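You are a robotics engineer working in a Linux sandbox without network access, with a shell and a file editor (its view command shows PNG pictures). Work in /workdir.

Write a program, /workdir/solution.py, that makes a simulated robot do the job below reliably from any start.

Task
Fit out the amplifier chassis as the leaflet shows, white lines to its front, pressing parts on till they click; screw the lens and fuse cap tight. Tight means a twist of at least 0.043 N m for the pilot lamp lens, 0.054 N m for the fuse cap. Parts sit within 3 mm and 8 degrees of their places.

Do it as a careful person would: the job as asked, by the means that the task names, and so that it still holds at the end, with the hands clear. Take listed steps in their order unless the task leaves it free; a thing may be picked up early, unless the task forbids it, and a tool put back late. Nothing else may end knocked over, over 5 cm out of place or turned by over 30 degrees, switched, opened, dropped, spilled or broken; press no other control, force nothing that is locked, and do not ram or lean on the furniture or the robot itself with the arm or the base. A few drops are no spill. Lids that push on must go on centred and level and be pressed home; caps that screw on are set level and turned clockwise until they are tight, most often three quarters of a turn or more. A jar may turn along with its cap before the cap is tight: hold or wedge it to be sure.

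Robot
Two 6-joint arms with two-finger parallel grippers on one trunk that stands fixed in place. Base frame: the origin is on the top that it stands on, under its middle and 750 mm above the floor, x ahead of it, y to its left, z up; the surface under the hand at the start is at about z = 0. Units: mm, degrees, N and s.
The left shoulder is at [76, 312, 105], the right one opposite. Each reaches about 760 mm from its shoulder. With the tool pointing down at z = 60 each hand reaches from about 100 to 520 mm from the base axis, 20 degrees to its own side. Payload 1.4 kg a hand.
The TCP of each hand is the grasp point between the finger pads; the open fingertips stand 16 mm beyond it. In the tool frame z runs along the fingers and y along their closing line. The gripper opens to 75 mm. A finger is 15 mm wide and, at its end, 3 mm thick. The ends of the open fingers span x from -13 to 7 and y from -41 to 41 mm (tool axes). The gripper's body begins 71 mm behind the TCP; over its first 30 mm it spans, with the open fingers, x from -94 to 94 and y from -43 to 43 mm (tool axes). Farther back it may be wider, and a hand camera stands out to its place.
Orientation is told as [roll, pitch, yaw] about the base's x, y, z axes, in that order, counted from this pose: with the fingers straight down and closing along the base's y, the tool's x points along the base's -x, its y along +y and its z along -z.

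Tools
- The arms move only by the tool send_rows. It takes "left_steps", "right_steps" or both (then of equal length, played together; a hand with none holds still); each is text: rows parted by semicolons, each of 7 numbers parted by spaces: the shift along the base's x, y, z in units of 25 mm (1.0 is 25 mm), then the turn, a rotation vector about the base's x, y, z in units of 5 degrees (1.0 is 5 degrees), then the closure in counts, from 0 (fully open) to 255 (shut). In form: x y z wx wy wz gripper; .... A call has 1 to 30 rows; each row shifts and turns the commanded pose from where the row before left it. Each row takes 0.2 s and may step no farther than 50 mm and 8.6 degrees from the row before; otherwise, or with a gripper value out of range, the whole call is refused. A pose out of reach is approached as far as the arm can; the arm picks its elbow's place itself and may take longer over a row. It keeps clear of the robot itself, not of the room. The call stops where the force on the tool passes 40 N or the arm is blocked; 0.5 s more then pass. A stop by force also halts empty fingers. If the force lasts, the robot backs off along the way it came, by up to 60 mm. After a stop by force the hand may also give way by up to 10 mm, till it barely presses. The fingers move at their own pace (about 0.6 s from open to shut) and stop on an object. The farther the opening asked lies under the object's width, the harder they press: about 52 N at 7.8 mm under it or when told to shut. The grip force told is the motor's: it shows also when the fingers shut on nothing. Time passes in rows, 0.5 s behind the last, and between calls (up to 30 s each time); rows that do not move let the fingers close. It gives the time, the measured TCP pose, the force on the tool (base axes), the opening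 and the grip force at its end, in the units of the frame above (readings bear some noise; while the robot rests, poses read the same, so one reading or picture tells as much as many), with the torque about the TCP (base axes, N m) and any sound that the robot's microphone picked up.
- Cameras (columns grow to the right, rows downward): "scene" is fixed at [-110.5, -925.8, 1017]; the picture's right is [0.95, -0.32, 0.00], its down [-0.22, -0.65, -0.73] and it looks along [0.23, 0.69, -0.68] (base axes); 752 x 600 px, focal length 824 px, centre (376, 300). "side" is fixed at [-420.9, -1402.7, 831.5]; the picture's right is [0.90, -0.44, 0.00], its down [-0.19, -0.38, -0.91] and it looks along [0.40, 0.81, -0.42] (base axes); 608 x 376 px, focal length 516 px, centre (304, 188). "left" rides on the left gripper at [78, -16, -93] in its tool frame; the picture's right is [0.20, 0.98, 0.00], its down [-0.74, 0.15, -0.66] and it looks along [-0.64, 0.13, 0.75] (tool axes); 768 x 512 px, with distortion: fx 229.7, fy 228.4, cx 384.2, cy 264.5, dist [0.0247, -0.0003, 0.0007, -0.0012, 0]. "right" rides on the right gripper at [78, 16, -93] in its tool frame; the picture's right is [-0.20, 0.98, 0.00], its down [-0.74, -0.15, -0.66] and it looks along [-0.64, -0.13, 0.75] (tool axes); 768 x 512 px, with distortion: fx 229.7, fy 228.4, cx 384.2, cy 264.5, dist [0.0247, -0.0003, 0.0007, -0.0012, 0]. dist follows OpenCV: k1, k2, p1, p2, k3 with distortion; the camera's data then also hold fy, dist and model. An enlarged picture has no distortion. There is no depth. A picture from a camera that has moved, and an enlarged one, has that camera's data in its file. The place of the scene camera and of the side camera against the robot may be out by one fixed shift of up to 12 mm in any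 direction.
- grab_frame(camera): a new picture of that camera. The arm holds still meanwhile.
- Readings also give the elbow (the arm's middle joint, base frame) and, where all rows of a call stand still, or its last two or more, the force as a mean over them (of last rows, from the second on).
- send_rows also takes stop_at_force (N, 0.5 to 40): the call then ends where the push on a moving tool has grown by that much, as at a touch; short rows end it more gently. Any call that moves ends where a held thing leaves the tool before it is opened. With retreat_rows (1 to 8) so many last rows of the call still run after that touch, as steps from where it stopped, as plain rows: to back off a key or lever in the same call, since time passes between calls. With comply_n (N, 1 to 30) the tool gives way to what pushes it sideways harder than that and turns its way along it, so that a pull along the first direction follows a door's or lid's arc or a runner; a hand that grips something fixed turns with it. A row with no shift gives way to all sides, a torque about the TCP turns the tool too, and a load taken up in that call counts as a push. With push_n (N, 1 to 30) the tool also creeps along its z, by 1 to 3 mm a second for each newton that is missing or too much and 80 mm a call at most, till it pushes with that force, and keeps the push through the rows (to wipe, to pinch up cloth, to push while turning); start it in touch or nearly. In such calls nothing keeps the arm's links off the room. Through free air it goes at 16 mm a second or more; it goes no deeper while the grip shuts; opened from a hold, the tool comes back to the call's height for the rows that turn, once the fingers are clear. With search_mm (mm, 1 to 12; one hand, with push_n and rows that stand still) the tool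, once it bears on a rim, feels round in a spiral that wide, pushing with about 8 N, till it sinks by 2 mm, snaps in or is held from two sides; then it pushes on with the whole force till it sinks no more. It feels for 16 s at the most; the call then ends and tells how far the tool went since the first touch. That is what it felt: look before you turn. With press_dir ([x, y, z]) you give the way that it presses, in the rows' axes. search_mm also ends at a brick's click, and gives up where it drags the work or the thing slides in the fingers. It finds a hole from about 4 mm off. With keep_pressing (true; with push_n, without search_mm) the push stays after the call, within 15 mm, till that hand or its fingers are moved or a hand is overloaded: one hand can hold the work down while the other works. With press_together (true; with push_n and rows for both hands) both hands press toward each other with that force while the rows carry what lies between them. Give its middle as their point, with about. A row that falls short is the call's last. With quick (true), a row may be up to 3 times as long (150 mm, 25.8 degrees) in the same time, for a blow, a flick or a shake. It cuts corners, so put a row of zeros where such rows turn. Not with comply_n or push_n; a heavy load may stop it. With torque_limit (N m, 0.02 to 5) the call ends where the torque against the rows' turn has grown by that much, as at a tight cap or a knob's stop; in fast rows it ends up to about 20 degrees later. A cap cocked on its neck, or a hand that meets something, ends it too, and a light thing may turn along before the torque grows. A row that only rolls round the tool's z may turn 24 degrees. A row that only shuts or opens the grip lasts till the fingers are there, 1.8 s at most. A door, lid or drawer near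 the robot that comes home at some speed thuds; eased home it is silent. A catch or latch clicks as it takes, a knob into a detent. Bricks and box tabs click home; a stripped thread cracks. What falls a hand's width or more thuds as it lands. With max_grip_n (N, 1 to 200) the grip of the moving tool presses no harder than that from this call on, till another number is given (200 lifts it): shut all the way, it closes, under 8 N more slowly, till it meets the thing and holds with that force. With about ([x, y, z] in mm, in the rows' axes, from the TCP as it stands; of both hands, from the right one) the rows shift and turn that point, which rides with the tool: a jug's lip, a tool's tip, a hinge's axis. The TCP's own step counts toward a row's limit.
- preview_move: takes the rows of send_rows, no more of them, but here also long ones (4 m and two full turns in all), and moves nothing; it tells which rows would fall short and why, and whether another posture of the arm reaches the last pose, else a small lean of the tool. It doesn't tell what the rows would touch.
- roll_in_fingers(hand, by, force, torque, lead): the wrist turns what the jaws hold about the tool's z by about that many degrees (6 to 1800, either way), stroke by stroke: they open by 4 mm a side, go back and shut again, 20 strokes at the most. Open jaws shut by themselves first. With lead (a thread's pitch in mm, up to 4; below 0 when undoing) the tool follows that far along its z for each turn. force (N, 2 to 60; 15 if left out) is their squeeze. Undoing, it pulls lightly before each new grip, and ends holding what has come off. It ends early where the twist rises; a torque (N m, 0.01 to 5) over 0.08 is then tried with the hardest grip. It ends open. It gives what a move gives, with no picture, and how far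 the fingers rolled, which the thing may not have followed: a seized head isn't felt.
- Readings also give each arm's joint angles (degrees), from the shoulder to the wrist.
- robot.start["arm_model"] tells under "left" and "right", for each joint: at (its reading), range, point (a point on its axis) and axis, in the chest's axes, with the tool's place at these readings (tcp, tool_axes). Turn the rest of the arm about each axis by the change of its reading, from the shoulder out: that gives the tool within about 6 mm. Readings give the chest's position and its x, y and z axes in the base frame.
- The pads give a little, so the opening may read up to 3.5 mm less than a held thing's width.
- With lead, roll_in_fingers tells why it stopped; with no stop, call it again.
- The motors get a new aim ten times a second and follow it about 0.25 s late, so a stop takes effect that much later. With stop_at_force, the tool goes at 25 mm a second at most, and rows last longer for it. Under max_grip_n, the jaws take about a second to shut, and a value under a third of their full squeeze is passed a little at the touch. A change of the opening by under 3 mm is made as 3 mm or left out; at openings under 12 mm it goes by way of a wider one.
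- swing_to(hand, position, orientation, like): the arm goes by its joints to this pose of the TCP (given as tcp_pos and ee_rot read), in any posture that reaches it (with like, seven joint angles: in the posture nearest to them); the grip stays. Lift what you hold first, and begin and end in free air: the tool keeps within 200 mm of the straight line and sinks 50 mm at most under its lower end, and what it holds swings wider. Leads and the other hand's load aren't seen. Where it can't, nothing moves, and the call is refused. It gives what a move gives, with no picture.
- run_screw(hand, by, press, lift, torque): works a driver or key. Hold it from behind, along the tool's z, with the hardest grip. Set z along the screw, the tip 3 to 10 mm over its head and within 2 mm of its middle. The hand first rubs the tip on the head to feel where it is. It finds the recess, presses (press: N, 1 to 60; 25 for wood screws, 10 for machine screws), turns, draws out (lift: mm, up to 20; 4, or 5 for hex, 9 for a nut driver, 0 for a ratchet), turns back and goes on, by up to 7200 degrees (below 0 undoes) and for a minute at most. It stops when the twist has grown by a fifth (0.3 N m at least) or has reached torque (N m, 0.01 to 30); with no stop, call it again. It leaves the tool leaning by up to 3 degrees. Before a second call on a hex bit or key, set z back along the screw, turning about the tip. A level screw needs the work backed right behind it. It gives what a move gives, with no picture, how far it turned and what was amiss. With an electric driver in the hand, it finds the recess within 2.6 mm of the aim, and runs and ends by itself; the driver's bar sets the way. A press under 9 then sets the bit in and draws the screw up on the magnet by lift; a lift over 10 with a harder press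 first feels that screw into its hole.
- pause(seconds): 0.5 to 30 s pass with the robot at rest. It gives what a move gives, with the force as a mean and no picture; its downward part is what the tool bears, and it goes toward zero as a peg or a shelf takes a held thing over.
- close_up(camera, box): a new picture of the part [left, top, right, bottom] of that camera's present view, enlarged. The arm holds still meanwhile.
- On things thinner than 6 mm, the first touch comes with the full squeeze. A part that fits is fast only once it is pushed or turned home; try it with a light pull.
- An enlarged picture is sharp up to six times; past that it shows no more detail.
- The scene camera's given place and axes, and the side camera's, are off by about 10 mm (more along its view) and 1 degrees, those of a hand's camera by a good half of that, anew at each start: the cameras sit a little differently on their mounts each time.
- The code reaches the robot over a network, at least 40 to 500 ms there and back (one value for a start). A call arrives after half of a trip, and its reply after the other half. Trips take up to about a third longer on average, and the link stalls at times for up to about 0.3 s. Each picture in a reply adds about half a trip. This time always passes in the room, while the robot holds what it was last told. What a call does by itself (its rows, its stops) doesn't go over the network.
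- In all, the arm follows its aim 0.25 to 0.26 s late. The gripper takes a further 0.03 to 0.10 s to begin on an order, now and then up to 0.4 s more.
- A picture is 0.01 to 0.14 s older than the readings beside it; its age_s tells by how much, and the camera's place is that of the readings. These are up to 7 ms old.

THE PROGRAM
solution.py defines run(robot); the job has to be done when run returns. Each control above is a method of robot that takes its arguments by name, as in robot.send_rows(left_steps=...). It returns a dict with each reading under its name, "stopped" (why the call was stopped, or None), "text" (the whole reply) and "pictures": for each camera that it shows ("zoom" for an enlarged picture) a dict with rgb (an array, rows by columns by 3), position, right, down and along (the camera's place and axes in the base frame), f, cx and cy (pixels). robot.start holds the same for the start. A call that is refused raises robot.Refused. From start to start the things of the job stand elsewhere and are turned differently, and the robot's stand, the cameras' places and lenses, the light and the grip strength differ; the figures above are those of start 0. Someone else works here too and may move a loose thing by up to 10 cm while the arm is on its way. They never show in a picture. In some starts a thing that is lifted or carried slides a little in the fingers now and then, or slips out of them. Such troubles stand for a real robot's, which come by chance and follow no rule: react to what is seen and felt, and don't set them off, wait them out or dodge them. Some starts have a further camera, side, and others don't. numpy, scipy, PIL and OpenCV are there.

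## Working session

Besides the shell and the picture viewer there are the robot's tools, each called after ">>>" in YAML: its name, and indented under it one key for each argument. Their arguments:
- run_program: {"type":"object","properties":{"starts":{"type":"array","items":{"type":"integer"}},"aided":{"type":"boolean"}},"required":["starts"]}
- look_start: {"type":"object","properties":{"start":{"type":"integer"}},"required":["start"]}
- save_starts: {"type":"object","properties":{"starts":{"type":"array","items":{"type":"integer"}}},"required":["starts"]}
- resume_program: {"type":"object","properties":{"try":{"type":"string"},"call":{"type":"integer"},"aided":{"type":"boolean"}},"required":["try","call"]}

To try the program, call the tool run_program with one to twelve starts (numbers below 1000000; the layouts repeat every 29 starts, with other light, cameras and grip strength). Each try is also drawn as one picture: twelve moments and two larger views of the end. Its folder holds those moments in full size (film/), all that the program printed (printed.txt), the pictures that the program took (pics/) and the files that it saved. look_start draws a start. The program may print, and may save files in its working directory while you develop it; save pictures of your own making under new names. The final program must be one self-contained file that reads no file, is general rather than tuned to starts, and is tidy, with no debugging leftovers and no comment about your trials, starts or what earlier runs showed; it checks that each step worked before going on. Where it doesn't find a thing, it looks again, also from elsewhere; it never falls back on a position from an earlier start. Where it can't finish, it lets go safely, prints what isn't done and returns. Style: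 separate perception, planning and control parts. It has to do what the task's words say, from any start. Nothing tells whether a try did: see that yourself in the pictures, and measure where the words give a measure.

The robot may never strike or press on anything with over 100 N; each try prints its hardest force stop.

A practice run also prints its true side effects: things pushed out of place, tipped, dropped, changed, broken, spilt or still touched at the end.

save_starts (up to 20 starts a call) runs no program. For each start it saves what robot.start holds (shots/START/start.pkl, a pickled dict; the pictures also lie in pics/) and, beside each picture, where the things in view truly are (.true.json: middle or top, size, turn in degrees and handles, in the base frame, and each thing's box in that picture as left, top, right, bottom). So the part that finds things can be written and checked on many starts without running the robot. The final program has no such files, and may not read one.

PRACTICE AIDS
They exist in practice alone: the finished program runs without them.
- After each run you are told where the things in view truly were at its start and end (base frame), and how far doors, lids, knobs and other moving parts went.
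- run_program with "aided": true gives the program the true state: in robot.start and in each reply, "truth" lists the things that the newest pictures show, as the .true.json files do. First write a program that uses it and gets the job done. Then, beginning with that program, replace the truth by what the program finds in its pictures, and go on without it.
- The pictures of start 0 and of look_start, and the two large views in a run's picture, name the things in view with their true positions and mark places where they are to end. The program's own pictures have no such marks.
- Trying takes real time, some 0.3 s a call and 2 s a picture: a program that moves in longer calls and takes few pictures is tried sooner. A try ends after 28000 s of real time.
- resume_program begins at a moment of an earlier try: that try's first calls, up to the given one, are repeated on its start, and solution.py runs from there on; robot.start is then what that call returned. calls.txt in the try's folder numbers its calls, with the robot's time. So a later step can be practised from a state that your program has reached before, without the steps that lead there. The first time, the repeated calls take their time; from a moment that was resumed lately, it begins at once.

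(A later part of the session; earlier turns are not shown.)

```bash
cd /workdir && cat src/c_register.py
```

```text
# ======================================================================================
# Perception: where a camera stands, from the edges of the chassis, the racks and the mat
# ======================================================================================

BRIGHTER = unit(vec(1, 1, 1))


class Edges:
    """Points on edges, each with its tangent and the change of colour across it."""

    def __init__(self, points, tangents, colours):
        self.points, self.tangents = points, unit(tangents)
        self.colours = np.broadcast_to(unit(colours), points.shape)

    def __len__(self):
        return len(self.points)

    def __getitem__(self, chosen):
        return Edges(self.points[chosen], self.tangents[chosen], self.colours[chosen])

    @staticmethod
    def joined(parts):
        return Edges(*[np.concatenate([getattr(e, name) for e in parts]) for name in ("points", "tangents", "colours")])

    @staticmethod
    def circle(centre, radius, outward, count=20):
        a = np.linspace(0, 2 * math.pi, count, endpoint=False)
        u = np.column_stack([np.cos(a), np.sin(a), 0 * a])
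        return Edges(centre + radius * u, np.cross(EZ, u), outward)

    @staticmethod
    def line(corners, rightward, spacing):
        parts = []
        for a, b in zip(corners[:-1], corners[1:]):
            count = max(1, round(norm(b - a) / spacing))
            points = a + np.outer((np.arange(count) + 0.5) / count, b - a)
            parts.append(Edges(points, np.tile(b - a, (count, 1)), rightward))
        return Edges.joined(parts)

    @staticmethod
    def rectangle(outline, z, outward, spacing):
        x0, x1, y0, y1 = outline
        corners = [vec(x, y, z) for x, y in ((x0, y0), (x1, y0), (x1, y1), (x0, y1), (x0, y0))]
        return Edges.line(corners, outward, spacing)

    def in_picture(self, view, T=None):
        """The edges' pixels and their normals there."""
        pixels = view.project(self.points, T)
        t = unit(view.project(self.points + 0.1 * self.tangents, T) - pixels)
        return pixels, np.column_stack([-t[:, 1], t[:, 0]])


def bench_edges():
    wood = vec(1, 0.7, 0.3)
    parts = [Edges.rectangle(STRIP, CHASSIS_TOP + 0.4, vec(-0.6, 1, 1), 7),
             Edges.rectangle(MAT, MAT_TOP, vec(1, 0.3, -0.8), 9),
             Edges.rectangle(BIG_RACK, BIG_RACK_TOP + 0.3, -wood, 8),
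             Edges.rectangle(SMALL_RACK, SMALL_RACK_TOP + 0.3, -wood, 7),
             Edges.rectangle(FUSE_STAND[[0, 0, 1, 1]] + (-12, 12, -12, 12), FUSE_STAND[2] + 0.3, -wood, 6),
             Edges.circle(FUSE_HOLDER + 0.3 * EZ, 3.6, BRIGHTER, 10),
             Edges.circle(FUSE_HOLDER + 0.3 * EZ, 6.7, vec(1, 0.1, 0.1), 12)]
    ends = Edges.rectangle(CHASSIS, CHASSIS_TOP + 0.4, -BRIGHTER, 8)
    parts.append(ends[np.abs(ends.tangents[:, 0]) > 0.5])
    for p in OCTAL_SOCKETS:
        parts += [Edges.circle(p + 0.3 * EZ, 10.2, vec(1, 0.6, 0.5)), Edges.circle(p + 0.3 * EZ, 16.3, vec(0, 1, 1))]
    for p in NOVAL_SOCKETS:
        parts += [Edges.circle(p + 0.3 * EZ, 6.5, BRIGHTER, 16), Edges.circle(p + 0.3 * EZ, 10.6, -BRIGHTER, 16)]
    parts += [Edges.circle(p + 0.3 * EZ, 11.0, BRIGHTER, 16) for p in BIG_HOLES]
    parts += [Edges.circle(p + 0.3 * EZ, 7.3, BRIGHTER, 14) for p in SMALL_HOLES]
    return Edges.joined(parts)


def nudged(T, change):
    """T shifted by the first three numbers and turned about its own axes by the last three."""
    return pose(T[:3, :3] @ rot(change[3:]), T[:3, 3] + change[:3])


def nudge_between(A, B):
    return np.concatenate([B[:3, 3] - A[:3, 3], cv2.Rodrigues(A[:3, :3].T @ B[:3, :3])[0].ravel() * 180 / math.pi])


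def project_nudged(view, points, changes):
    """The pixels of the points for many small changes of the camera's pose."""
    R = view.T[:3, :3] @ Rotation.from_rotvec(changes[:, 3:], degrees=True).as_matrix()
    return view.pixels_of((points - view.eye - changes[:, None, :3]) @ R)


def best_guess(score, spread, first=2000, rounds=6, draws=400):
    """The vector near zero that scores best, by drawing ever closer round the best so far.

    spread is a square root of the covariance to begin with."""
    random = np.random.default_rng(0)
    guesses = random.normal(size=(first, len(spread))) @ spread.T
    guesses[0], kept = 0, draws // 20
    for step in range(rounds + 1):
        scores = np.concatenate([score(guesses[i:i + 210]) for i in range(0, len(guesses), 210)])
        best = guesses[np.argsort(-scores)[:kept]]
        noise = random.normal(size=(draws, len(spread))) @ spread.T * 0.55 ** (step + 1)
        guesses = np.concatenate([best, best[random.integers(0, kept, draws)] + noise])
    return best[0], float(scores.max())


def slopes(view, blur):
    """The picture's relative change per pixel along its rows and its columns, as six channels."""
    smooth = view.blurred(blur) + 12.0
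    return [cv2.Sobel(smooth, -1, dx, 1 - dx) / (8 * smooth) for dx in (1, 0)]


def edge_strength(view, gradient, pixels, normals, colours):
    across = view.sample(pixels, gradient[0]) * normals[:, :1] + view.sample(pixels, gradient[1]) * normals[:, 1:]
    return np.sum(across * colours, -1) * view.inside(pixels)


def nearest_edges(view, pixels, normals, colours, reach):
    """How far along each normal the edge truly lies, and how strong it is."""
    steps = np.arange(-reach - 1.5, reach + 1.51, 0.5)
    profile = view.sample(pixels[:, None] + steps[:, None] * normals[:, None], view.blurred())
    profile = np.einsum("nkc,nc->nk", profile, colours / (profile.mean(1) + 12.0))
    slope, steps = profile[:, 2:] - profile[:, :-2], steps[1:-1]
    k = np.argmax((slope * np.exp(-0.5 * (steps / reach) ** 2))[:, 1:-1], 1) + 1
    before, peak, after = (slope[np.arange(len(k)), k + d] for d in (-1, 0, 1))
    between = np.clip(0.5 * (before - after) / np.minimum(before - 2 * peak + after, -1e-6), -1, 1)
    return steps[k] + 0.5 * between, peak * (peak >= before) * (peak >= after)


def edges_in_sight(view, edges, room):
    rise = unit(view.eye - edges.points)[:, 2]
    edges = edges[view.shows(edges.points, 4) & (rise > 0.45)]
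    return edges[~room.hides(view.eye, edges.points)] if len(edges) else edges


def search_colours(view, spread):
    """Moves the camera to where the red strip and the blue mat fit the picture best."""
    grid = np.stack(np.meshgrid(np.arange(10.0, view.width, 13), np.arange(4.0, 200, 7)), -1).reshape(-1, 2)
    r, g, b = np.log(view.sample(grid, view.blurred()) + 8.0).T
    red, blue = np.clip((r - g - 0.35) * 4, -1, 1), np.clip((b - r - 0.22) * 5, -1, 1)
    rays = view.rays(grid) @ view.T[:3, :3]

    def score(changes):
        d = rays @ (view.T[:3, :3] @ Rotation.from_rotvec(changes[:, 3:], degrees=True).as_matrix()).transpose(0, 2, 1)
        eye = view.eye + changes[:, None, :3]

        def hits(outline, z):
            p = eye + d * ((z - eye[..., 2:]) / np.minimum(d[..., 2:], -0.05))
            return (p[..., 0] > outline[0]) & (p[..., 0] < outline[1]) & (p[..., 1] > outline[2]) & (p[..., 1] < outline[3])

        mat = hits(MAT, MAT_TOP) & ~hits(CHASSIS, CHASSIS_TOP) & ~hits(CHASSIS, MAT_TOP)
        mat &= ~hits(BIG_RACK, BIG_RACK_TOP) & ~hits(SMALL_RACK, SMALL_RACK_TOP)
        return (2 * hits(STRIP, CHASSIS_TOP) @ red + mat @ blue) / len(grid)

    view.T = nudged(view.T, best_guess(score, spread, 3000, 7)[0])


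def search_edges(view, edges, spread):
    """Moves the camera to where the edges fit the picture best."""
    gradient, normals = slopes(view, 1.8), edges.in_picture(view)[1]

    def score(changes):
        strength = edge_strength(view, gradient, project_nudged(view, edges.points, changes), normals, edges.colours)
        return np.tanh(strength / 0.08).mean(1)

    view.T = nudged(view.T, best_guess(score, spread)[0])


def fit_edges(view, edges, covariance, reaches):
    """Refines the camera's pose, starting from one with this covariance.

    Gives the information that the picture holds about the pose, and the share of edges that fit."""
    start, change, prior = view.T, np.zeros(6), np.linalg.inv(covariance)
    for reach in reaches:
        pixels, normals = edges.in_picture(view)
        offset, strength = nearest_edges(view, pixels, normals, edges.colours, reach)
        J = np.sum((project_nudged(view, edges.points, 0.01 * np.eye(6)) - pixels) * normals, -1).T / 0.01
        step = np.zeros(6)
        for _ in range(6):
            weight = (strength > 0.06) / (1 + ((offset - J @ step) / (reach / 5)) ** 2) / 0.7 ** 2
            information = J.T @ (J * weight[:, None])
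            step = np.linalg.solve(information + prior, J.T @ (weight * offset) - prior @ change)
        change += step
        view.T = nudged(start, change)
    return information, float(np.mean((strength > 0.06) & (np.abs(offset - J @ step) < 0.8)))


# ======================================================================================
# Perception: where each hand truly is. The joints' zeros, their sag, the arm's foot and the
# camera's mount are all a little off; pictures of the bench and of the fingertips tell how.
# ======================================================================================

CAMERA_AT = vec(78.0, 0.0, -93.0)
FINGERTIP = vec(7.0, 1.8, 15.0)
FINGER_OUTLINE = np.array([(-4, 0, 12.4), (-1.6, 0, 13.9), (6, 0, 14), (7.3, 0.6, 14.3), FINGERTIP, (7, 3, 14),
                           (7, 3.5, 11.8), (7, 4.4, 7), (7, 5.5, -0.3), (7, 6.3, -4.7)])


class Shot:
    """What is known of a hand picture: the joints, and the lens's pose on the tool as told."""

    def __init__(self, joints, play, lens):
        self.joints, self.play, self.lens = joints, play, lens
        self.T = self.weight = None


class ArmModel:
    """Takes joint readings to the true poses of the tool and its camera in the bench frame."""

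    ZERO, SAG, PLAY, FOOT, MOUNT = slice(0, 6), slice(6, 12), 12, slice(13, 19), slice(19, 25)
    SPREAD = vec(2, 2, 2, 2.5, 2.5, 4, 0.01, 0.15, 0.2, 0.5, 0.8, 0.8, 0.15, 40, 100, 5, 0.8, 0.8, 3, 4, 4, 4, 0.6, 0.6, 0.6)
    SCATTER = np.diag(vec(0.3, 0.3, 0.3, 0.08, 0.08, 0.08) ** 2)

    def __init__(self, kinematics, bench):
        self.kinematics, self.bench = kinematics, bench
        self.x, self.covariance = np.zeros(len(self.SPREAD)), np.diag(self.SPREAD ** 2)
        self.prior, self.pull = np.diag(self.SPREAD ** -2.0), np.zeros(len(self.SPREAD))
        self.shots, self.tips = [], []

    def _foot(self, x):
        base = self.kinematics.base
        return pose(rot(x[self.FOOT][3:]), base - self.bench + x[self.FOOT][:3]) @ pose(p=-base)

    def _mount(self, x):
        return nudged(pose(p=CAMERA_AT), x[self.MOUNT]) @ pose(p=-CAMERA_AT)

    def _errors(self, q, play, x):
        errors = x[self.ZERO] + x[self.SAG] * self.kinematics.loads(q)
        errors[0] -= x[self.PLAY] * play
        return errors

    def chain(self, q, play=0.0, x=None):
        x = self.x if x is None else x
        points, T = self.kinematics.chain(q + self._errors(q, play, x))
        foot = self._foot(x)
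        return apply(foot, points), foot @ T

    def tool(self, q, play=0.0):
        return self.chain(q, play)[1]

    def joints(self, T, play=0.0):
        """The readings at which the tool truly has this pose; not a number out of reach."""
        q = self.kinematics.inverse(inv(self._foot(self.x)) @ T)
        return q if np.isnan(q).any() else q - self._errors(q - self.x[self.ZERO], play, self.x)

    def rough_joints(self, poses):
        """The readings for many poses at once, leaving out the sag."""
        return self.kinematics.inverse(inv(self._foot(self.x)) @ poses) - self.x[self.ZERO]

    def on_bench(self, point):
        """A point of the robot's base frame in the bench frame."""
        return apply(self._foot(self.x), point)

    def lens(self, shot):
        """The true pose of a picture's lens in the tool frame."""
        return self._mount(self.x) @ shot.lens

    def camera(self, shot, x=None):
        x = self.x if x is None else x
        return self.chain(shot.joints, shot.play, x)[1] @ self._mount(x) @ shot.lens

    def doubt(self, shot):
        """The covariance of the camera's pose as it is reckoned from the joints."""
        T = self.camera(shot)
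        J = np.array([nudge_between(T, self.camera(shot, self.x + 0.01 * e)) for e in np.eye(len(self.x))]).T / 0.01
        return J @ self.covariance @ J.T + self.SCATTER

    def learn_view(self, shot, T, information):
        shot.T = T
        shot.weight = np.linalg.cholesky(np.linalg.inv(np.linalg.inv(information + 1e-4 * np.eye(6)) + self.SCATTER)).T
        if len(self.shots) >= 6:
            self._fold(self.shots.pop(0))
        self.shots.append(shot)
        self._fit()

    def learn_tips(self, lens, directions, points):
        """Takes the directions, in the lens's axes, in which these points of the tool were seen."""
        self.tips = [(lens, d, p) for d, p in zip(directions, points)]
        self._fit()

    def _misfit(self, x, shots, tips):
        parts = [s.weight @ nudge_between(s.T, self.camera(s, x)) for s in shots]
        for lens, direction, point in tips:
            parts.append((unit(apply(inv(self._mount(x) @ lens), point)) - direction) / 0.0015)
        return np.concatenate(parts)

    def _linearised(self, shots, tips):
        misfit = self._misfit(self.x, shots, tips)
        return misfit, np.array([self._misfit(self.x + 0.01 * e, shots, tips) - misfit for e in np.eye(len(self.x))]).T / 0.01

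    def _fold(self, shot):
        """Keeps what an old picture told, at half its weight, without keeping the picture."""
        misfit, J = self._linearised([shot], [])
        weight = 0.5 / np.sqrt(1 + (misfit / 2) ** 2)
        self.prior = self.prior + J.T @ (J * weight[:, None])
        self.pull = self.pull + J.T @ (weight * (J @ self.x - misfit))

    def _fit(self):
        for _ in range(4):
            misfit, J = self._linearised(self.shots, self.tips)
            step = np.zeros(len(self.x))
            for _ in range(5):
                weight = 1 / np.sqrt(1 + ((misfit + J @ step) / 2) ** 2)
                self.covariance = np.linalg.inv(J.T @ (J * weight[:, None]) + self.prior)
                step = -self.covariance @ (J.T @ (weight * misfit) + self.prior @ self.x - self.pull)
            self.x = self.x + step
            if np.abs(step / self.SPREAD).max() < 0.25:
                break


def locate_camera(model, shot, view, edges, room):
    """Finds the camera's pose from the bench's edges and lets the arm's model learn from it."""
    doubt = model.doubt(shot)
    view.T = model.camera(shot)
    if math.sqrt(doubt[1, 1]) > 30:
        search_colours(view, np.linalg.cholesky(doubt))
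        doubt = np.diag(vec(3, 3, 4, 1, 1, 1) ** 2)
    seen = edges_in_sight(view, edges, room)
    fewest = 20 if np.trace(doubt) < 6 else 40
    if len(seen) < fewest:
        return False
    middle = seen.points.mean(0)[None]
    sway = project_nudged(view, middle, np.linalg.cholesky(doubt).T) - view.project(middle)
    if norm(sway) > 2.0:
        search_edges(view, seen, 1.5 * np.linalg.cholesky(doubt))
        seen = edges_in_sight(view, edges, room)
    information, share = fit_edges(view, seen, 25 * doubt, (4, 3, 2, 2))
    if share < 0.45 or share * len(seen) < fewest:
        view.T = model.camera(shot)
        return False
    model.learn_view(shot, view.T, information)
    view.T = model.camera(shot)
    fit_edges(view, seen, 4 * model.SCATTER, (2, 2))
    return True


def locate_leaflet(views):
    """The leaflet's pose, from the outlines of the dark pictures along its foot; None if they do not show."""
    outlines = [np.array([(0, y, z) for y, z in corners + corners[:1]], float) for corners in LEAFLET_PICTURES]
    edges = Edges.joined([Edges.line(outline, BRIGHTER, 11) for outline in outlines])
    points = edges.points + 3.5 * np.cross(edges.tangents, EX) * vec(1, -1)[:, None, None]
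    images = [np.log(view.blurred(1.5).mean(-1) + 12) for view in views]

    def score(changes):
        placed_points = np.array([apply(leaflet_pose(*(LEAFLET_GUESS + change)), points) for change in changes])
        total, count = 0.0, len(edges) / 2
        for view, image in zip(views, images):
            light, seen = view.sample(view.project(placed_points), image), view.shows(placed_points).all(1)
            total, count = total + np.sum(np.tanh(2.5 * (light[:, 0] - light[:, 1])) * seen, 1), count + seen.sum(1)
        return total / count

    change, fit = best_guess(score, np.diag(vec(28, 20, 3)), 3000, 6, 300)
    return leaflet_pose(*(LEAFLET_GUESS + change)) if fit > 0.4 else None


def place_again(model, view, edges, room):
    """Places an earlier picture by what the arm's model has learnt since."""
    view.T = model.camera(view.shot)
    if view.placed:
        fit_edges(view, edges_in_sight(view, edges, room), 4 * model.SCATTER, (2, 2))


def locate_fingertips(model, views, gap):
    """Finds the open fingers' outlines in pictures that share one lens, and lets the model learn from them."""
    view, shot = views[0], views[0].shot
    gradients = [slopes(v, 1.2) for v in views]
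    outlines = [(FINGER_OUTLINE + EY * gap / 2) * (1, side, 1) for side in (1, -1)]
    fingers = [Edges.line(outline[::-side], BRIGHTER, 0.7) for outline, side in zip(outlines, (1, -1))]

    def score(edges, T, shifts):
        pixels, normals = edges.in_picture(view, T)
        strength = np.array([edge_strength(view, g, pixels + shifts[:, None], normals, edges.colours) for g in gradients])
        return np.sqrt(np.maximum(np.tanh(strength / 0.08).mean(0), 0) + 0.01).mean(1)

    for reach in (80, 6):
        T, steps = model.lens(shot), np.arange(-reach, reach + 1, 2.0)
        shifts = np.stack(np.meshgrid(steps, steps), -1).reshape(-1, 2)
        maps = [np.array([score(edges, T, row) for row in np.split(shifts, len(steps))]) for edges in fingers]
        middle = shifts[np.argmax(sum(ndimage.maximum_filter(m, (9, 15)) for m in maps) + 0.1 * sum(maps))]
        near = np.all(np.abs(shifts - middle) <= (15, 9), 1)
        directions = []
        for edges, outline, fits in zip(fingers, outlines, maps):
            rough = shifts[np.argmax(fits.ravel() * near)]
            fine, fit = best_guess(lambda s: score(edges, T, rough + s), 1.5 * np.eye(2), 200, 2)
            if fit < 0.5:
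                return False
            directions.append(view.rays(view.project(outline[4], T) + rough + fine) @ view.T[:3, :3])
        model.learn_tips(shot.lens, directions, [outline[4] for outline in outlines])
    return True
```

```bash
cd /workdir && cat dev/rv.py dev/t72.py; awk '$1>=440 && $1<=481' runs/033_start308/log.txt | grep -v glide | cut -c1-200; timeout 200 python dev/t72.py 033 284 123 124 125 126 127 128
```

```text
exec(open('/workdir/dev/lib.py').read())
KN={k.name:k for k in KINDS}
def rundir(r,s): return f'/workdir/runs/{r:03d}_start{s}'
@functools.lru_cache(maxsize=2)
def load(r,s):
    f=open(rundir(r,s)+'/views.pkl','rb'); V={}
    while True:
        try: d=pickle.load(f)
        except (EOFError,pickle.UnpicklingError): break
        if d['tag']=='result': V[d['n']]['result']=Part(KN[d['kind']],d['T'])
        else: d['start']=s; V[d['n']]=d
    return V
def parts_of(d):
    P=[]
    for n,T,l,f in d['parts']:
        p=Part(KN[n],T); p.line_seen,p.fitted=l,f; P.append(p)
    return P
def scan_from(d,without='same'):
    v=thaw(d); P=parts_of(d); w=d['without'] if without=='same' else without
    fy=300*(1 if d['arm']=='left' else -1)-CY[d['start']%29]
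    room=Room(floors()+fixtures()+furniture()+[leaflet_solid(leaflet_pose(150,20,0)),block((-251,-147,fy-118,fy+118),35),post(vec(-199,fy,130),58)]+[so for i,p in enumerate(P) if i!=w and not (callable(w) and w(p)) for so in p.solids()])
    return Scan(v,room,norm(v.eye-d['target']))
def truths(d): return [dict(t,p=vec(*t['centre'])-(259.0,CY[d['start']%29],0)) for t in d['truth'] if 'centre' in t]
def label(im,s,c=(0,255,255)): cv2.putText(im,str(s),(2,12),0,0.42,c); return im
def sheet(ims,cols,path):
    h,w=ims[0].shape[:2]; ims=[cv2.resize(i,(w,h)) for i in ims]; ims+= [np.zeros_like(ims[0])]*(-len(ims)%cols)
    cv2.imwrite(path,np.vstack([np.hstack(ims[i:i+cols]) for i in range(0,len(ims),cols)]))
R27=[147,148,149,152,153,155,156,157,159,163,164,165]
exec(open('/workdir/dev/rv.py').read())
r,s=int(sys.argv[1]),int(sys.argv[2]); V=load(r,s); ims=[]
for n in map(int,sys.argv[3:]):
    d=V[n]; v=thaw(d); im=gain(bgr(v))
    for p in parts_of(d): draw_solids(im,v,p.solids(),(0,255,0))
    if 'result' in d: draw_solids(im,v,d['result'].solids(),(255,0,255))
    for t in truths(d): dots(im,v.project(t['p'][None]),(0,0,255)); px=v.project(t['p'][None])[0]; cv2.putText(im,t['name'][:8],(int(np.clip(px[0],-99,2000)),int(np.clip(px[1],-99,2000))),0,0.35,(0,255,255))
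    ims.append(label(im,f'{s} #{n} eye {v.eye.round()}'))
sheet(ims,min(2,len(ims)),'v/a.png')
 441   747   grip moved [0.1 -0.1 -0.3] foot[-96.6 -246.7 8.7] t0.0 F[-0.1 0.8 0.1] Mz0.05 gap25.0 g53 aim[0.2 -0.1 0.6]
 442   749   taken foot[-96.5 -244.6 28. ] t0.7 F[-0.7 1.5 -0.8] Mz0.06 gap25.0 g53 aim[-0.5 -1.7 5.6]
 445   756   inhand #65 cam0.1  by [1.2 0.2 -0.2] like 0.48 shield [ -2.2 110.7 157.3] t0.9 | err [-0.2 -0.3 0.3] t0
 449   761   slip_past True
 451   772     rub 1.5 foot[-2.9 112.3 62.7] t0.3 F[1.1 0.4 0.5] Mz-0.04 gap25.0 g53 aim[-3.4 0.5 -2.5]
 451   772   slip_past True
 452   773   press 12 foot[-2.7 112.4 60.7] t0.1 F[1.5 0.1 9.1] Mz0.03 gap25.0 g54 aim[-7. 0.1 -11.9] 
 453   774    > heard: snap
 453   774   press 20 foot[-2.8 111.6 59.3] t0.1 F[0. 0.1 18.3] Mz0.00 gap25.0 g53 aim[-11.7 0.5 -21.5] CLICK
 455   777   release foot[-2.5 112.1 60. ] t0.4 F[0.7 2.3 0.3] Mz-0.05 gap25.0 g53 aim[-0.3 1.1 -0.5] moved [-0.9 0.1 -0.4]
 458   779   inplace #66 cam0.2 True like 0.94 shield [ -3. 113. 91.] t0.0 | err [0. 0. 0.] t0
 458   779 SEAT preamp tube 3 shield cpu 86 mem 337 real 1692
 458   779  TAKE right park c23.3 [108.1 -457. 16.7] t83 lean50 h53 gap26 tool36>50 to [-95. -245. 9.] t0
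 462   788   again #67 unplaced cam0.0 True moved 4.9 like 0.52 shield [ 109.2 -457. 11.8] t90.0 | err [-0.8 2. -1.2] t90
 462   788   replan
 462   788  TAKE right park c25.3 [109.2 -457. 11.8] t90 lean57 h59 gap26 tool33>57 to [-35. -260. 9.] t0
 464   792    model moved [0.2 -1.5 -0.6]
 465   792   again #68 cam0.5 True moved 3.5 like 0.51 shield [ 109.8 -460.3 12.8] t90.0 | err [-0.2 -1.3 -0.2] t90
 469   798     settle 1.9/0.3 > 1.5/0.4 in 1
 469   798     close_in True 3 [0.1 -1.4 0.6] tcp[96.5 -484.2 22.1] F[0. 0.6 -0.1] Mz-0.05 gap37.8 g0 aim[1. -0.9 0.4]
 470   799   grip moved [3.4 -1.2 0.1] foot[123.5 -431.9 12.8] t90.0 F[0. 0.8 -1. ] Mz0.01 gap24.1 g53 aim[-2.4 0.3 0.3]
 471   802   taken foot[123.6 -417.5 35.1] t89.9 F[0.2 -0.8 -1.8] Mz-0.01 gap24.1 g52 aim[1.8 -3.3 3.1]
 475   812   inhand #69 unplaced cam0.0  by [3.5 0.8 -1. ] like 0.52 shield [ -30.9 -261.9 55.2] t1.2 | err [0.1 3.1 1.2] t177
 478   817   touch_down None
 480   819   release foot[-33.9 -260.2 10.4] t0.4 F[-0.9 -0.8 0.4] Mz0.00 gap24.1 g53 aim[-0.8 0.1 -0.6] moved [-0.4 0.9 -0.5]
 481   821  TAKE left SEAT c6.6 [-34.1 -260.1 41.9] t0 lean12 h37 gap26 tool12>12 to [-3. 61. 59.5] t0
```

```bash
cd /workdir && cat src/d_scan.py src/b_view.py
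```

```text
# ======================================================================================
# Perception: how well a part in a given pose explains a picture
# ======================================================================================

# Mean and spread of warmth (log red/blue), greenness and log brightness; then the share of
# places where what lies behind or round it shows instead.
COLOURS = {
    "mat": ((-0.33, 0.04, 4.3), (0.09, 0.04, 0.7), 0), "table": ((0.16, 0.03, 4.8), (0.11, 0.04, 0.65), 0),
    "wood": ((0.62, 0.08, 4.4), (0.2, 0.05, 0.7), 0), "strip": ((0.9, -0.4, 3.8), (0.3, 0.15, 0.6), 0),
    "steel": ((0.05, 0.02, 4.6), (0.13, 0.04, 0.65), 0.3), "metal": ((0.1, 0.02, 4.9), (0.12, 0.04, 0.5), 0.1),
    "black": ((0.12, 0.02, 3.4), (0.11, 0.05, 0.4), 0.03), "hole": ((0.0, 0.02, 3.1), (0.2, 0.05, 0.5), 0.2),
    "anode": ((0.06, 0.02, 4.3), (0.11, 0.04, 0.4), 0.05), "mica": ((0.12, 0.02, 4.8), (0.13, 0.04, 0.45), 0.2),
    "mirror": ((0.1, 0.02, 4.3), (0.25, 0.05, 0.7), 0.4), "pins": ((0.1, 0.02, 4.2), (0.15, 0.05, 0.6), 0.4),
    "red": ((1.25, -0.55, 3.9), (0.3, 0.16, 0.5), 0.02), "blue": ((-1.05, -0.2, 4.1), (0.3, 0.1, 0.55), 0.02),
    "amber": ((1.35, 0.08, 4.3), (0.35, 0.12, 0.5), 0.02), "cream": ((0.27, 0.04, 4.9), (0.12, 0.04, 0.5), 0.05),
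    "glass": ((0.08, 0.02, 4.6), (0.15, 0.04, 0.5), 0.4)}
MATERIALS = list(COLOURS)


class Probes:
    """Points on a kind of part, in axes that turn with the viewer: x toward it, z along the part.

    Patches tell the colour that is to be expected, edges a line along their tangent. Their weights,
    area and length as seen, are tabled by the angle between the part's axis and the viewer."""

    STEP = 5.0

    def __init__(self, kind):
        self.heights = np.array([0.0] + [h + 1e-3 * i for i, (h, _, _) in enumerate(kind.outline)])
        self.radii = np.array([0.0] + [r for _, r, _ in kind.outline])
        angles = np.radians(np.arange(0, 181, self.STEP))
        self.ways = np.column_stack([np.sin(angles), 0 * angles, np.cos(angles)])
        patches, edges = [], []
        corners = [(0.0, 0.0, None)] + kind.outline
        for (h0, r0, _), (h1, r1, material) in zip(corners[:-1], corners[1:]):
            length = math.hypot(h1 - h0, r1 - r0)
            count = math.ceil(length / 7)
            for t in (np.arange(count) + 0.5) / count:
                h, r = h0 + t * (h1 - h0), r0 + t * (r1 - r0)
                for u in map(level, range(18, 360, 36)):
                    normal = (u * (h1 - h0) - EZ * (r1 - r0)) / length
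                    patches.append((r * u + h * EZ, normal, 0.63 * r * length / count, MATERIALS.index(material)))
            edges += self._sides(h0, r0, h1, r1, 1.0, {"pins": (1, 0.5, 0), "glass": ()}.get(material, (1,)))
            if r1 > 0 and material not in ("pins", "glass") and length > 1.5:
                edges += self._rim(h1, r1, 1.0)
        if kind.glass:
            low, high, r = kind.glass
            edges += self._sides(low, r, high, r, 0.6, (1,)) + self._rim(low, r, 0.4)
        points, normals, areas, materials = map(np.array, zip(*patches))
        weights = np.maximum(self.ways @ normals.T, 0) * areas * self._visible(points)
        used = weights.max(0) > 1
        self.patches, self.patch_weights, self.materials = self._padded(points[used]), weights[:, used].astype(np.float32), materials[used]
        points, tangents, lengths = map(np.array, zip(*edges))
        weights = np.sqrt(1.0001 - (self.ways @ tangents.T) ** 2) * lengths * self._visible(points)
        self.edges, self.edge_weights, self.tangents = self._padded(points), weights.astype(np.float32), tangents.astype(np.float32)

    @staticmethod
    def _padded(points):
        return np.column_stack([points, np.ones(len(points))]).astype(np.float32)

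    @staticmethod
    def _rim(h, r, strength):
        count = 8 if r < 7 else 14
        return [(r * u + h * EZ, cross(EZ, u), strength * 2 * math.pi * r / count) for u in map(level, np.arange(count) * 360 / count)]

    @staticmethod
    def _sides(h0, r0, h1, r1, strength, shares):
        if h1 - h0 < 2 or r0 - r1 > h1 - h0:
            return []
        count = math.ceil((h1 - h0) / 6)
        outs = {(math.sqrt(1 - s * s), sign * s, 0) for s in shares for sign in (1, -1)}
        return [((r0 + t * (r1 - r0)) * vec(*u) + (h0 + t * (h1 - h0)) * EZ, unit((r1 - r0) * vec(*u) + (h1 - h0) * EZ), strength * (h1 - h0) / count)
                for t in (np.arange(count) + 0.5) / count for u in sorted(outs)]

    def _visible(self, points):
        steps = np.geomspace(0.6, 90, 50)[:, None, None]
        seen = []
        for way in self.ways:
            p = points + steps * way
            seen.append(np.all(np.hypot(p[..., 0], p[..., 1]) > np.interp(p[..., 2], self.heights, self.radii, -1, -1) - 0.3, 0))
        return np.array(seen)


probes_of = functools.lru_cache(maxsize=None)(Probes)


def thin_edges(view):
    """One pixel wide edges, as the cosine and sine of twice their direction, fading where they are weak."""
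    smooth = np.log(view.blurred(1.1) + 14.0)
    gx, gy = (cv2.Sobel(smooth, -1, dx, 1 - dx, scale=0.125) for dx in (1, 0))
    mean = np.full((1, 3), 1 / 3, np.float32)
    a, b = cv2.transform(gy * gy - gx * gx, mean), cv2.transform(-2 * gx * gy, mean)
    power = np.hypot(a, b) + 1e-9
    nx, ny = cv2.polarToCart(None, cv2.phase(-a, -b) / 2)
    x, y = np.meshgrid(np.arange(view.width, dtype=np.float32), np.arange(view.height, dtype=np.float32))
    beside = np.maximum(*[cv2.remap(power, x + s * nx, y + s * ny, cv2.INTER_LINEAR) for s in (1, -1)])
    strength = (power > beside) * np.clip(np.log(power / 0.012 ** 2) / 3.2, 0, 1) / power
    return a * strength, b * strength


class Scan:
    """A picture made ready for finding parts at about a distance, against the room that is known."""

    CELL = 4
    BLURS = (2.4, 1.0, 0.4)

    def __init__(self, view, room, distance):
        self.view, self.scale = view, view.f[0] / distance
        self.size = (view.width // self.CELL, view.height // self.CELL)
        grid = (np.stack(np.meshgrid(*map(np.arange, self.size)), -1).reshape(-1, 2) + 0.5) * self.CELL
        solid, depth = (a.reshape(self.size[::-1]) for a in room.cast(view.eye, view.rays(grid)))
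        self.behind = np.array([MATERIALS.index(s.material) if s.material in COLOURS else -1 for s in room.solids])[solid]
        self.depth = depth.astype(np.float32)
        self.free = np.pad(np.ones(np.subtract(self.size[::-1], 2), np.float32), 1)
        self.cover(view.hand, 0.8)
        self.colour_maps = self._colour_maps()
        self.edge_maps = self._edge_maps()

    def cover(self, balls, spare=0.0):
        """Leaves out what these balls (x, y, z, radius) hide."""
        view = self.view
        c = apply(inv(view.T), balls[:, :3])
        for centre, ahead, radius in zip(view.pixels_of(c), c, balls[:, 3]):
            if ahead[2] > 0.5 * norm(ahead) > radius:
                size = (radius + spare) * view.f[0] * norm(ahead) / ahead[2] ** 2
                cv2.circle(self.free, tuple(int(v) for v in centre / self.CELL), round(size / self.CELL), 0, -1)

    def _colour_maps(self):
        """For each material, how much better it explains each place than the room behind does."""
        r, g, b = np.log(cv2.resize(self.view.rgb, self.size, interpolation=cv2.INTER_AREA).astype(np.float32) + 8).transpose(2, 0, 1)
        colour = np.stack([r - b, g - (r + b) / 2, (r + g + b) / 3], -1)
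        mat = (self.behind == 0) & (self.free > 0) & (colour[..., 0] < -0.12)
        if mat.sum() > 500:
            colour[..., :2] -= np.clip(np.median(colour[mat], 0) - COLOURS["mat"][0], -0.12, 0.12)[:2]
        odds = np.array([(1 + np.sum(((colour - np.float32(mean)) / np.float32(spread)) ** 2, -1) / 5) ** -4 / np.prod(spread)
                         for mean, spread, _ in COLOURS.values()])
        room = np.take_along_axis(odds, np.maximum(self.behind, 0)[None], 0)[0]
        room = np.where(self.behind < 0, 0.5 * odds[MATERIALS.index("table")] + 0.3 * odds[MATERIALS.index("black")] + 6, room) + 0.5
        shares = np.float32([share for _, _, share in COLOURS.values()])[:, None, None]
        return (np.clip(np.log((1 - shares) * (odds + 0.5) / room + shares), -2.5, 2.5) * self.free).astype(np.float32).reshape(-1, self.size[0])

    def _edge_maps(self):
        free = cv2.resize(self.free, (self.view.width, self.view.height))
        a, b = thin_edges(self.view)
        thin, maps = cv2.merge([a * free, b * free]), []
        for blur in self.BLURS:
            sigma = max(0.9, blur * self.scale)
            shrink = 2 ** int(min(2, math.log2(max(1, sigma / 1.2))))
            small = cv2.resize(thin, None, fx=1 / shrink, fy=1 / shrink, interpolation=cv2.INTER_AREA)
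            field = cv2.GaussianBlur(small, (0, 0), sigma / shrink) * (2.5 * sigma)
            field /= np.maximum(1, np.hypot(field[..., :1], field[..., 1:]) ** 0.7)
            maps.append((shrink, field))
        return maps

    def _look(self, points, frames, slack=6.0):
        """The pixels of probes, their own directions, and whether nothing known hides them by more than slack."""
        c = points @ frames
        n = c[..., :2] / np.maximum(c[..., 2:], 5)
        pixels = n * np.float32(self.view.f) + np.float32(self.view.centre)
        cells = np.clip(pixels / self.CELL - 0.5, 0, np.float32(self.size) - 1)
        reach = c[..., 2] * np.sqrt(1 + n[..., 0] ** 2 + n[..., 1] ** 2)
        seen = cv2.remap(self.free, cells, None, cv2.INTER_NEAREST) * (cv2.remap(self.depth, cells, None, cv2.INTER_NEAREST) > reach - slack)
        return pixels, cells, n, seen

    def worth(self, spots):
        """How well the picture shows what is round each spot; zero if it does not."""
        seen = self.whiteness(spots[:, None] + 25 * np.array([EX, -EX, EY, -EY, 0 * EX]))[1]
        return seen[:, 4] * seen.mean(1) ** 3 * unit(self.view.eye - spots)[:, 2] / np.linalg.norm(self.view.eye - spots, axis=1)

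    def evidence(self, kind, middles, axes, sharpness):
        """For many poses of a part: how much the picture speaks for each, and the share of its surface
        and the length of its edges that are in sight."""
        probes, view = probes_of(kind), self.view
        toward = unit(view.eye - middles)
        row = np.rint(np.degrees(np.arccos(np.clip(np.sum(axes * toward, 1), -1, 1))) / probes.STEP).astype(int)
        side = unit(np.cross(axes, toward + 1e-6 * EX))
        frames = np.float32(np.stack([np.cross(side, axes), side, axes, middles - axes * kind.length / 2 - view.eye], 1) @ view.T[:3, :3])
        slack = min(6.0, 0.7 * kind.radius)
        _, cells, _, seen = self._look(probes.patches, frames, slack)
        cells[..., 1] += probes.materials * self.size[1]
        weights = probes.patch_weights[row]
        colours = np.sum(cv2.remap(self.colour_maps, cells, None, cv2.INTER_LINEAR) * seen * weights, 1)
        shown = np.sum(seen * weights, 1) / weights.sum(1)
        pixels, _, n, seen = self._look(probes.edges, frames, slack)
        t = probes.tangents @ frames[:, :3]
        dx, dy = t[..., 0] - n[..., 0] * t[..., 2], t[..., 1] - n[..., 1] * t[..., 2]
        shrink, field = self.edge_maps[sharpness]
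        found = cv2.remap(field, pixels / shrink - 0.5, None, cv2.INTER_LINEAR)
        along = (found[..., 0] * (dx * dx - dy * dy) + found[..., 1] * 2 * dx * dy) / (dx * dx + dy * dy + 1e-6)
        lengths = seen * probes.edge_weights[row]
        lines = np.sum((along - (0.3, 0.22, 0.15)[sharpness]) * lengths, 1)
        return lines + (0.08, 0.06, 0.03)[sharpness] * max(1.0, 9 / kind.radius) * colours, shown, lengths.sum(1)

    def whiteness(self, points):
        """The logarithm of the weakest colour at points, and whether they are in sight."""
        local = np.float32(apply(inv(self.view.T), points.reshape(len(points), -1, 3)))
        pixels, _, _, seen = self._look(local, np.eye(3, dtype=np.float32))
        white = np.log(self.view.sample(pixels, self.view.rgb).min(-1) + 10.0)
        return white.reshape(points.shape[:-1]), seen.reshape(points.shape[:-1])


# ======================================================================================
# Perception: pictures
# ======================================================================================


class View:
    """A picture with its lens and the pose T of its camera."""

    def __init__(self, picture, T=None):
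        self.rgb = np.ascontiguousarray(picture["rgb"], np.uint8)
        self.past_fingers = EZ
        self.height, self.width = self.rgb.shape[:2]
        self.f = vec(picture["f"], picture.get("fy", picture["f"]))
        self.centre = vec(picture["cx"], picture["cy"])
        self.dist = np.asarray(picture.get("dist", np.zeros(5)), float)
        axes = np.column_stack([picture["right"], picture["down"], picture["along"]])
        self.T = pose(Rotation.from_matrix(axes).as_matrix(), picture["position"]) if T is None else T

    @property
    def eye(self):
        return self.T[:3, 3]

    def blurred(self, sigma=0.7):
        return cv2.GaussianBlur(self.rgb.astype(np.float32), (0, 0), sigma)

    def _distort(self, n):
        if not self.dist.any():
            return n
        k1, k2, p1, p2 = self.dist[:4]
        x, y = n[..., 0], n[..., 1]
        r2 = np.minimum(x * x + y * y, 9.0)
        radial = 1 + k1 * r2 + k2 * r2 * r2
        return np.stack([x * radial + 2 * p1 * x * y + p2 * (r2 + 2 * x * x),
                         y * radial + 2 * p2 * x * y + p1 * (r2 + 2 * y * y)], -1)

    def project(self, points, T=None):
        T = self.T if T is None else T
        return self.pixels_of((np.asarray(points, float) - T[:3, 3]) @ T[:3, :3])

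    def pixels_of(self, c):
        """The pixels of points given in the camera's own axes."""
        return self._distort(c[..., :2] / np.maximum(c[..., 2:], 1e-3)) * self.f + self.centre

    def shows(self, points, border=2):
        """Whether the points lie in the picture, and clear of the hand's own fingers."""
        c = (np.asarray(points, float) - self.eye) @ self.T[:3, :3]
        return self.inside(self.pixels_of(c), border) & (c[..., 2] > 20) & (c @ self.past_fingers > 0)

    def rays(self, pixels):
        wanted = (np.asarray(pixels, float) - self.centre) / self.f
        n = wanted.copy()
        for _ in range(6):
            n += wanted - self._distort(n)
        return unit(np.concatenate([n, np.ones_like(n[..., :1])], -1)) @ self.T[:3, :3].T

    def on_plane(self, pixels, z):
        d = self.rays(pixels)
        return self.eye + d * ((z - self.eye[2]) / np.minimum(d[..., 2:], -1e-3))

    def inside(self, pixels, border=2):
        x, y = pixels[..., 0], pixels[..., 1]
        return (x > border) & (y > border) & (x < self.width - 1 - border) & (y < self.height - 1 - border)

    @staticmethod
    def sample(pixels, image):
        flat = np.clip(np.asarray(pixels).reshape(-1, 2), -9999, 9999).astype(np.float32) - 0.5
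        rows = -(-len(flat) // 4096)
        grid = np.resize(flat, (rows, 4096, 2)) if rows > 1 else flat[None]
        got = cv2.remap(image, grid, None, cv2.INTER_LINEAR, borderMode=cv2.BORDER_REPLICATE)
        return got.reshape((-1,) + image.shape[2:])[:len(flat)].reshape(pixels.shape[:-1] + image.shape[2:])
```

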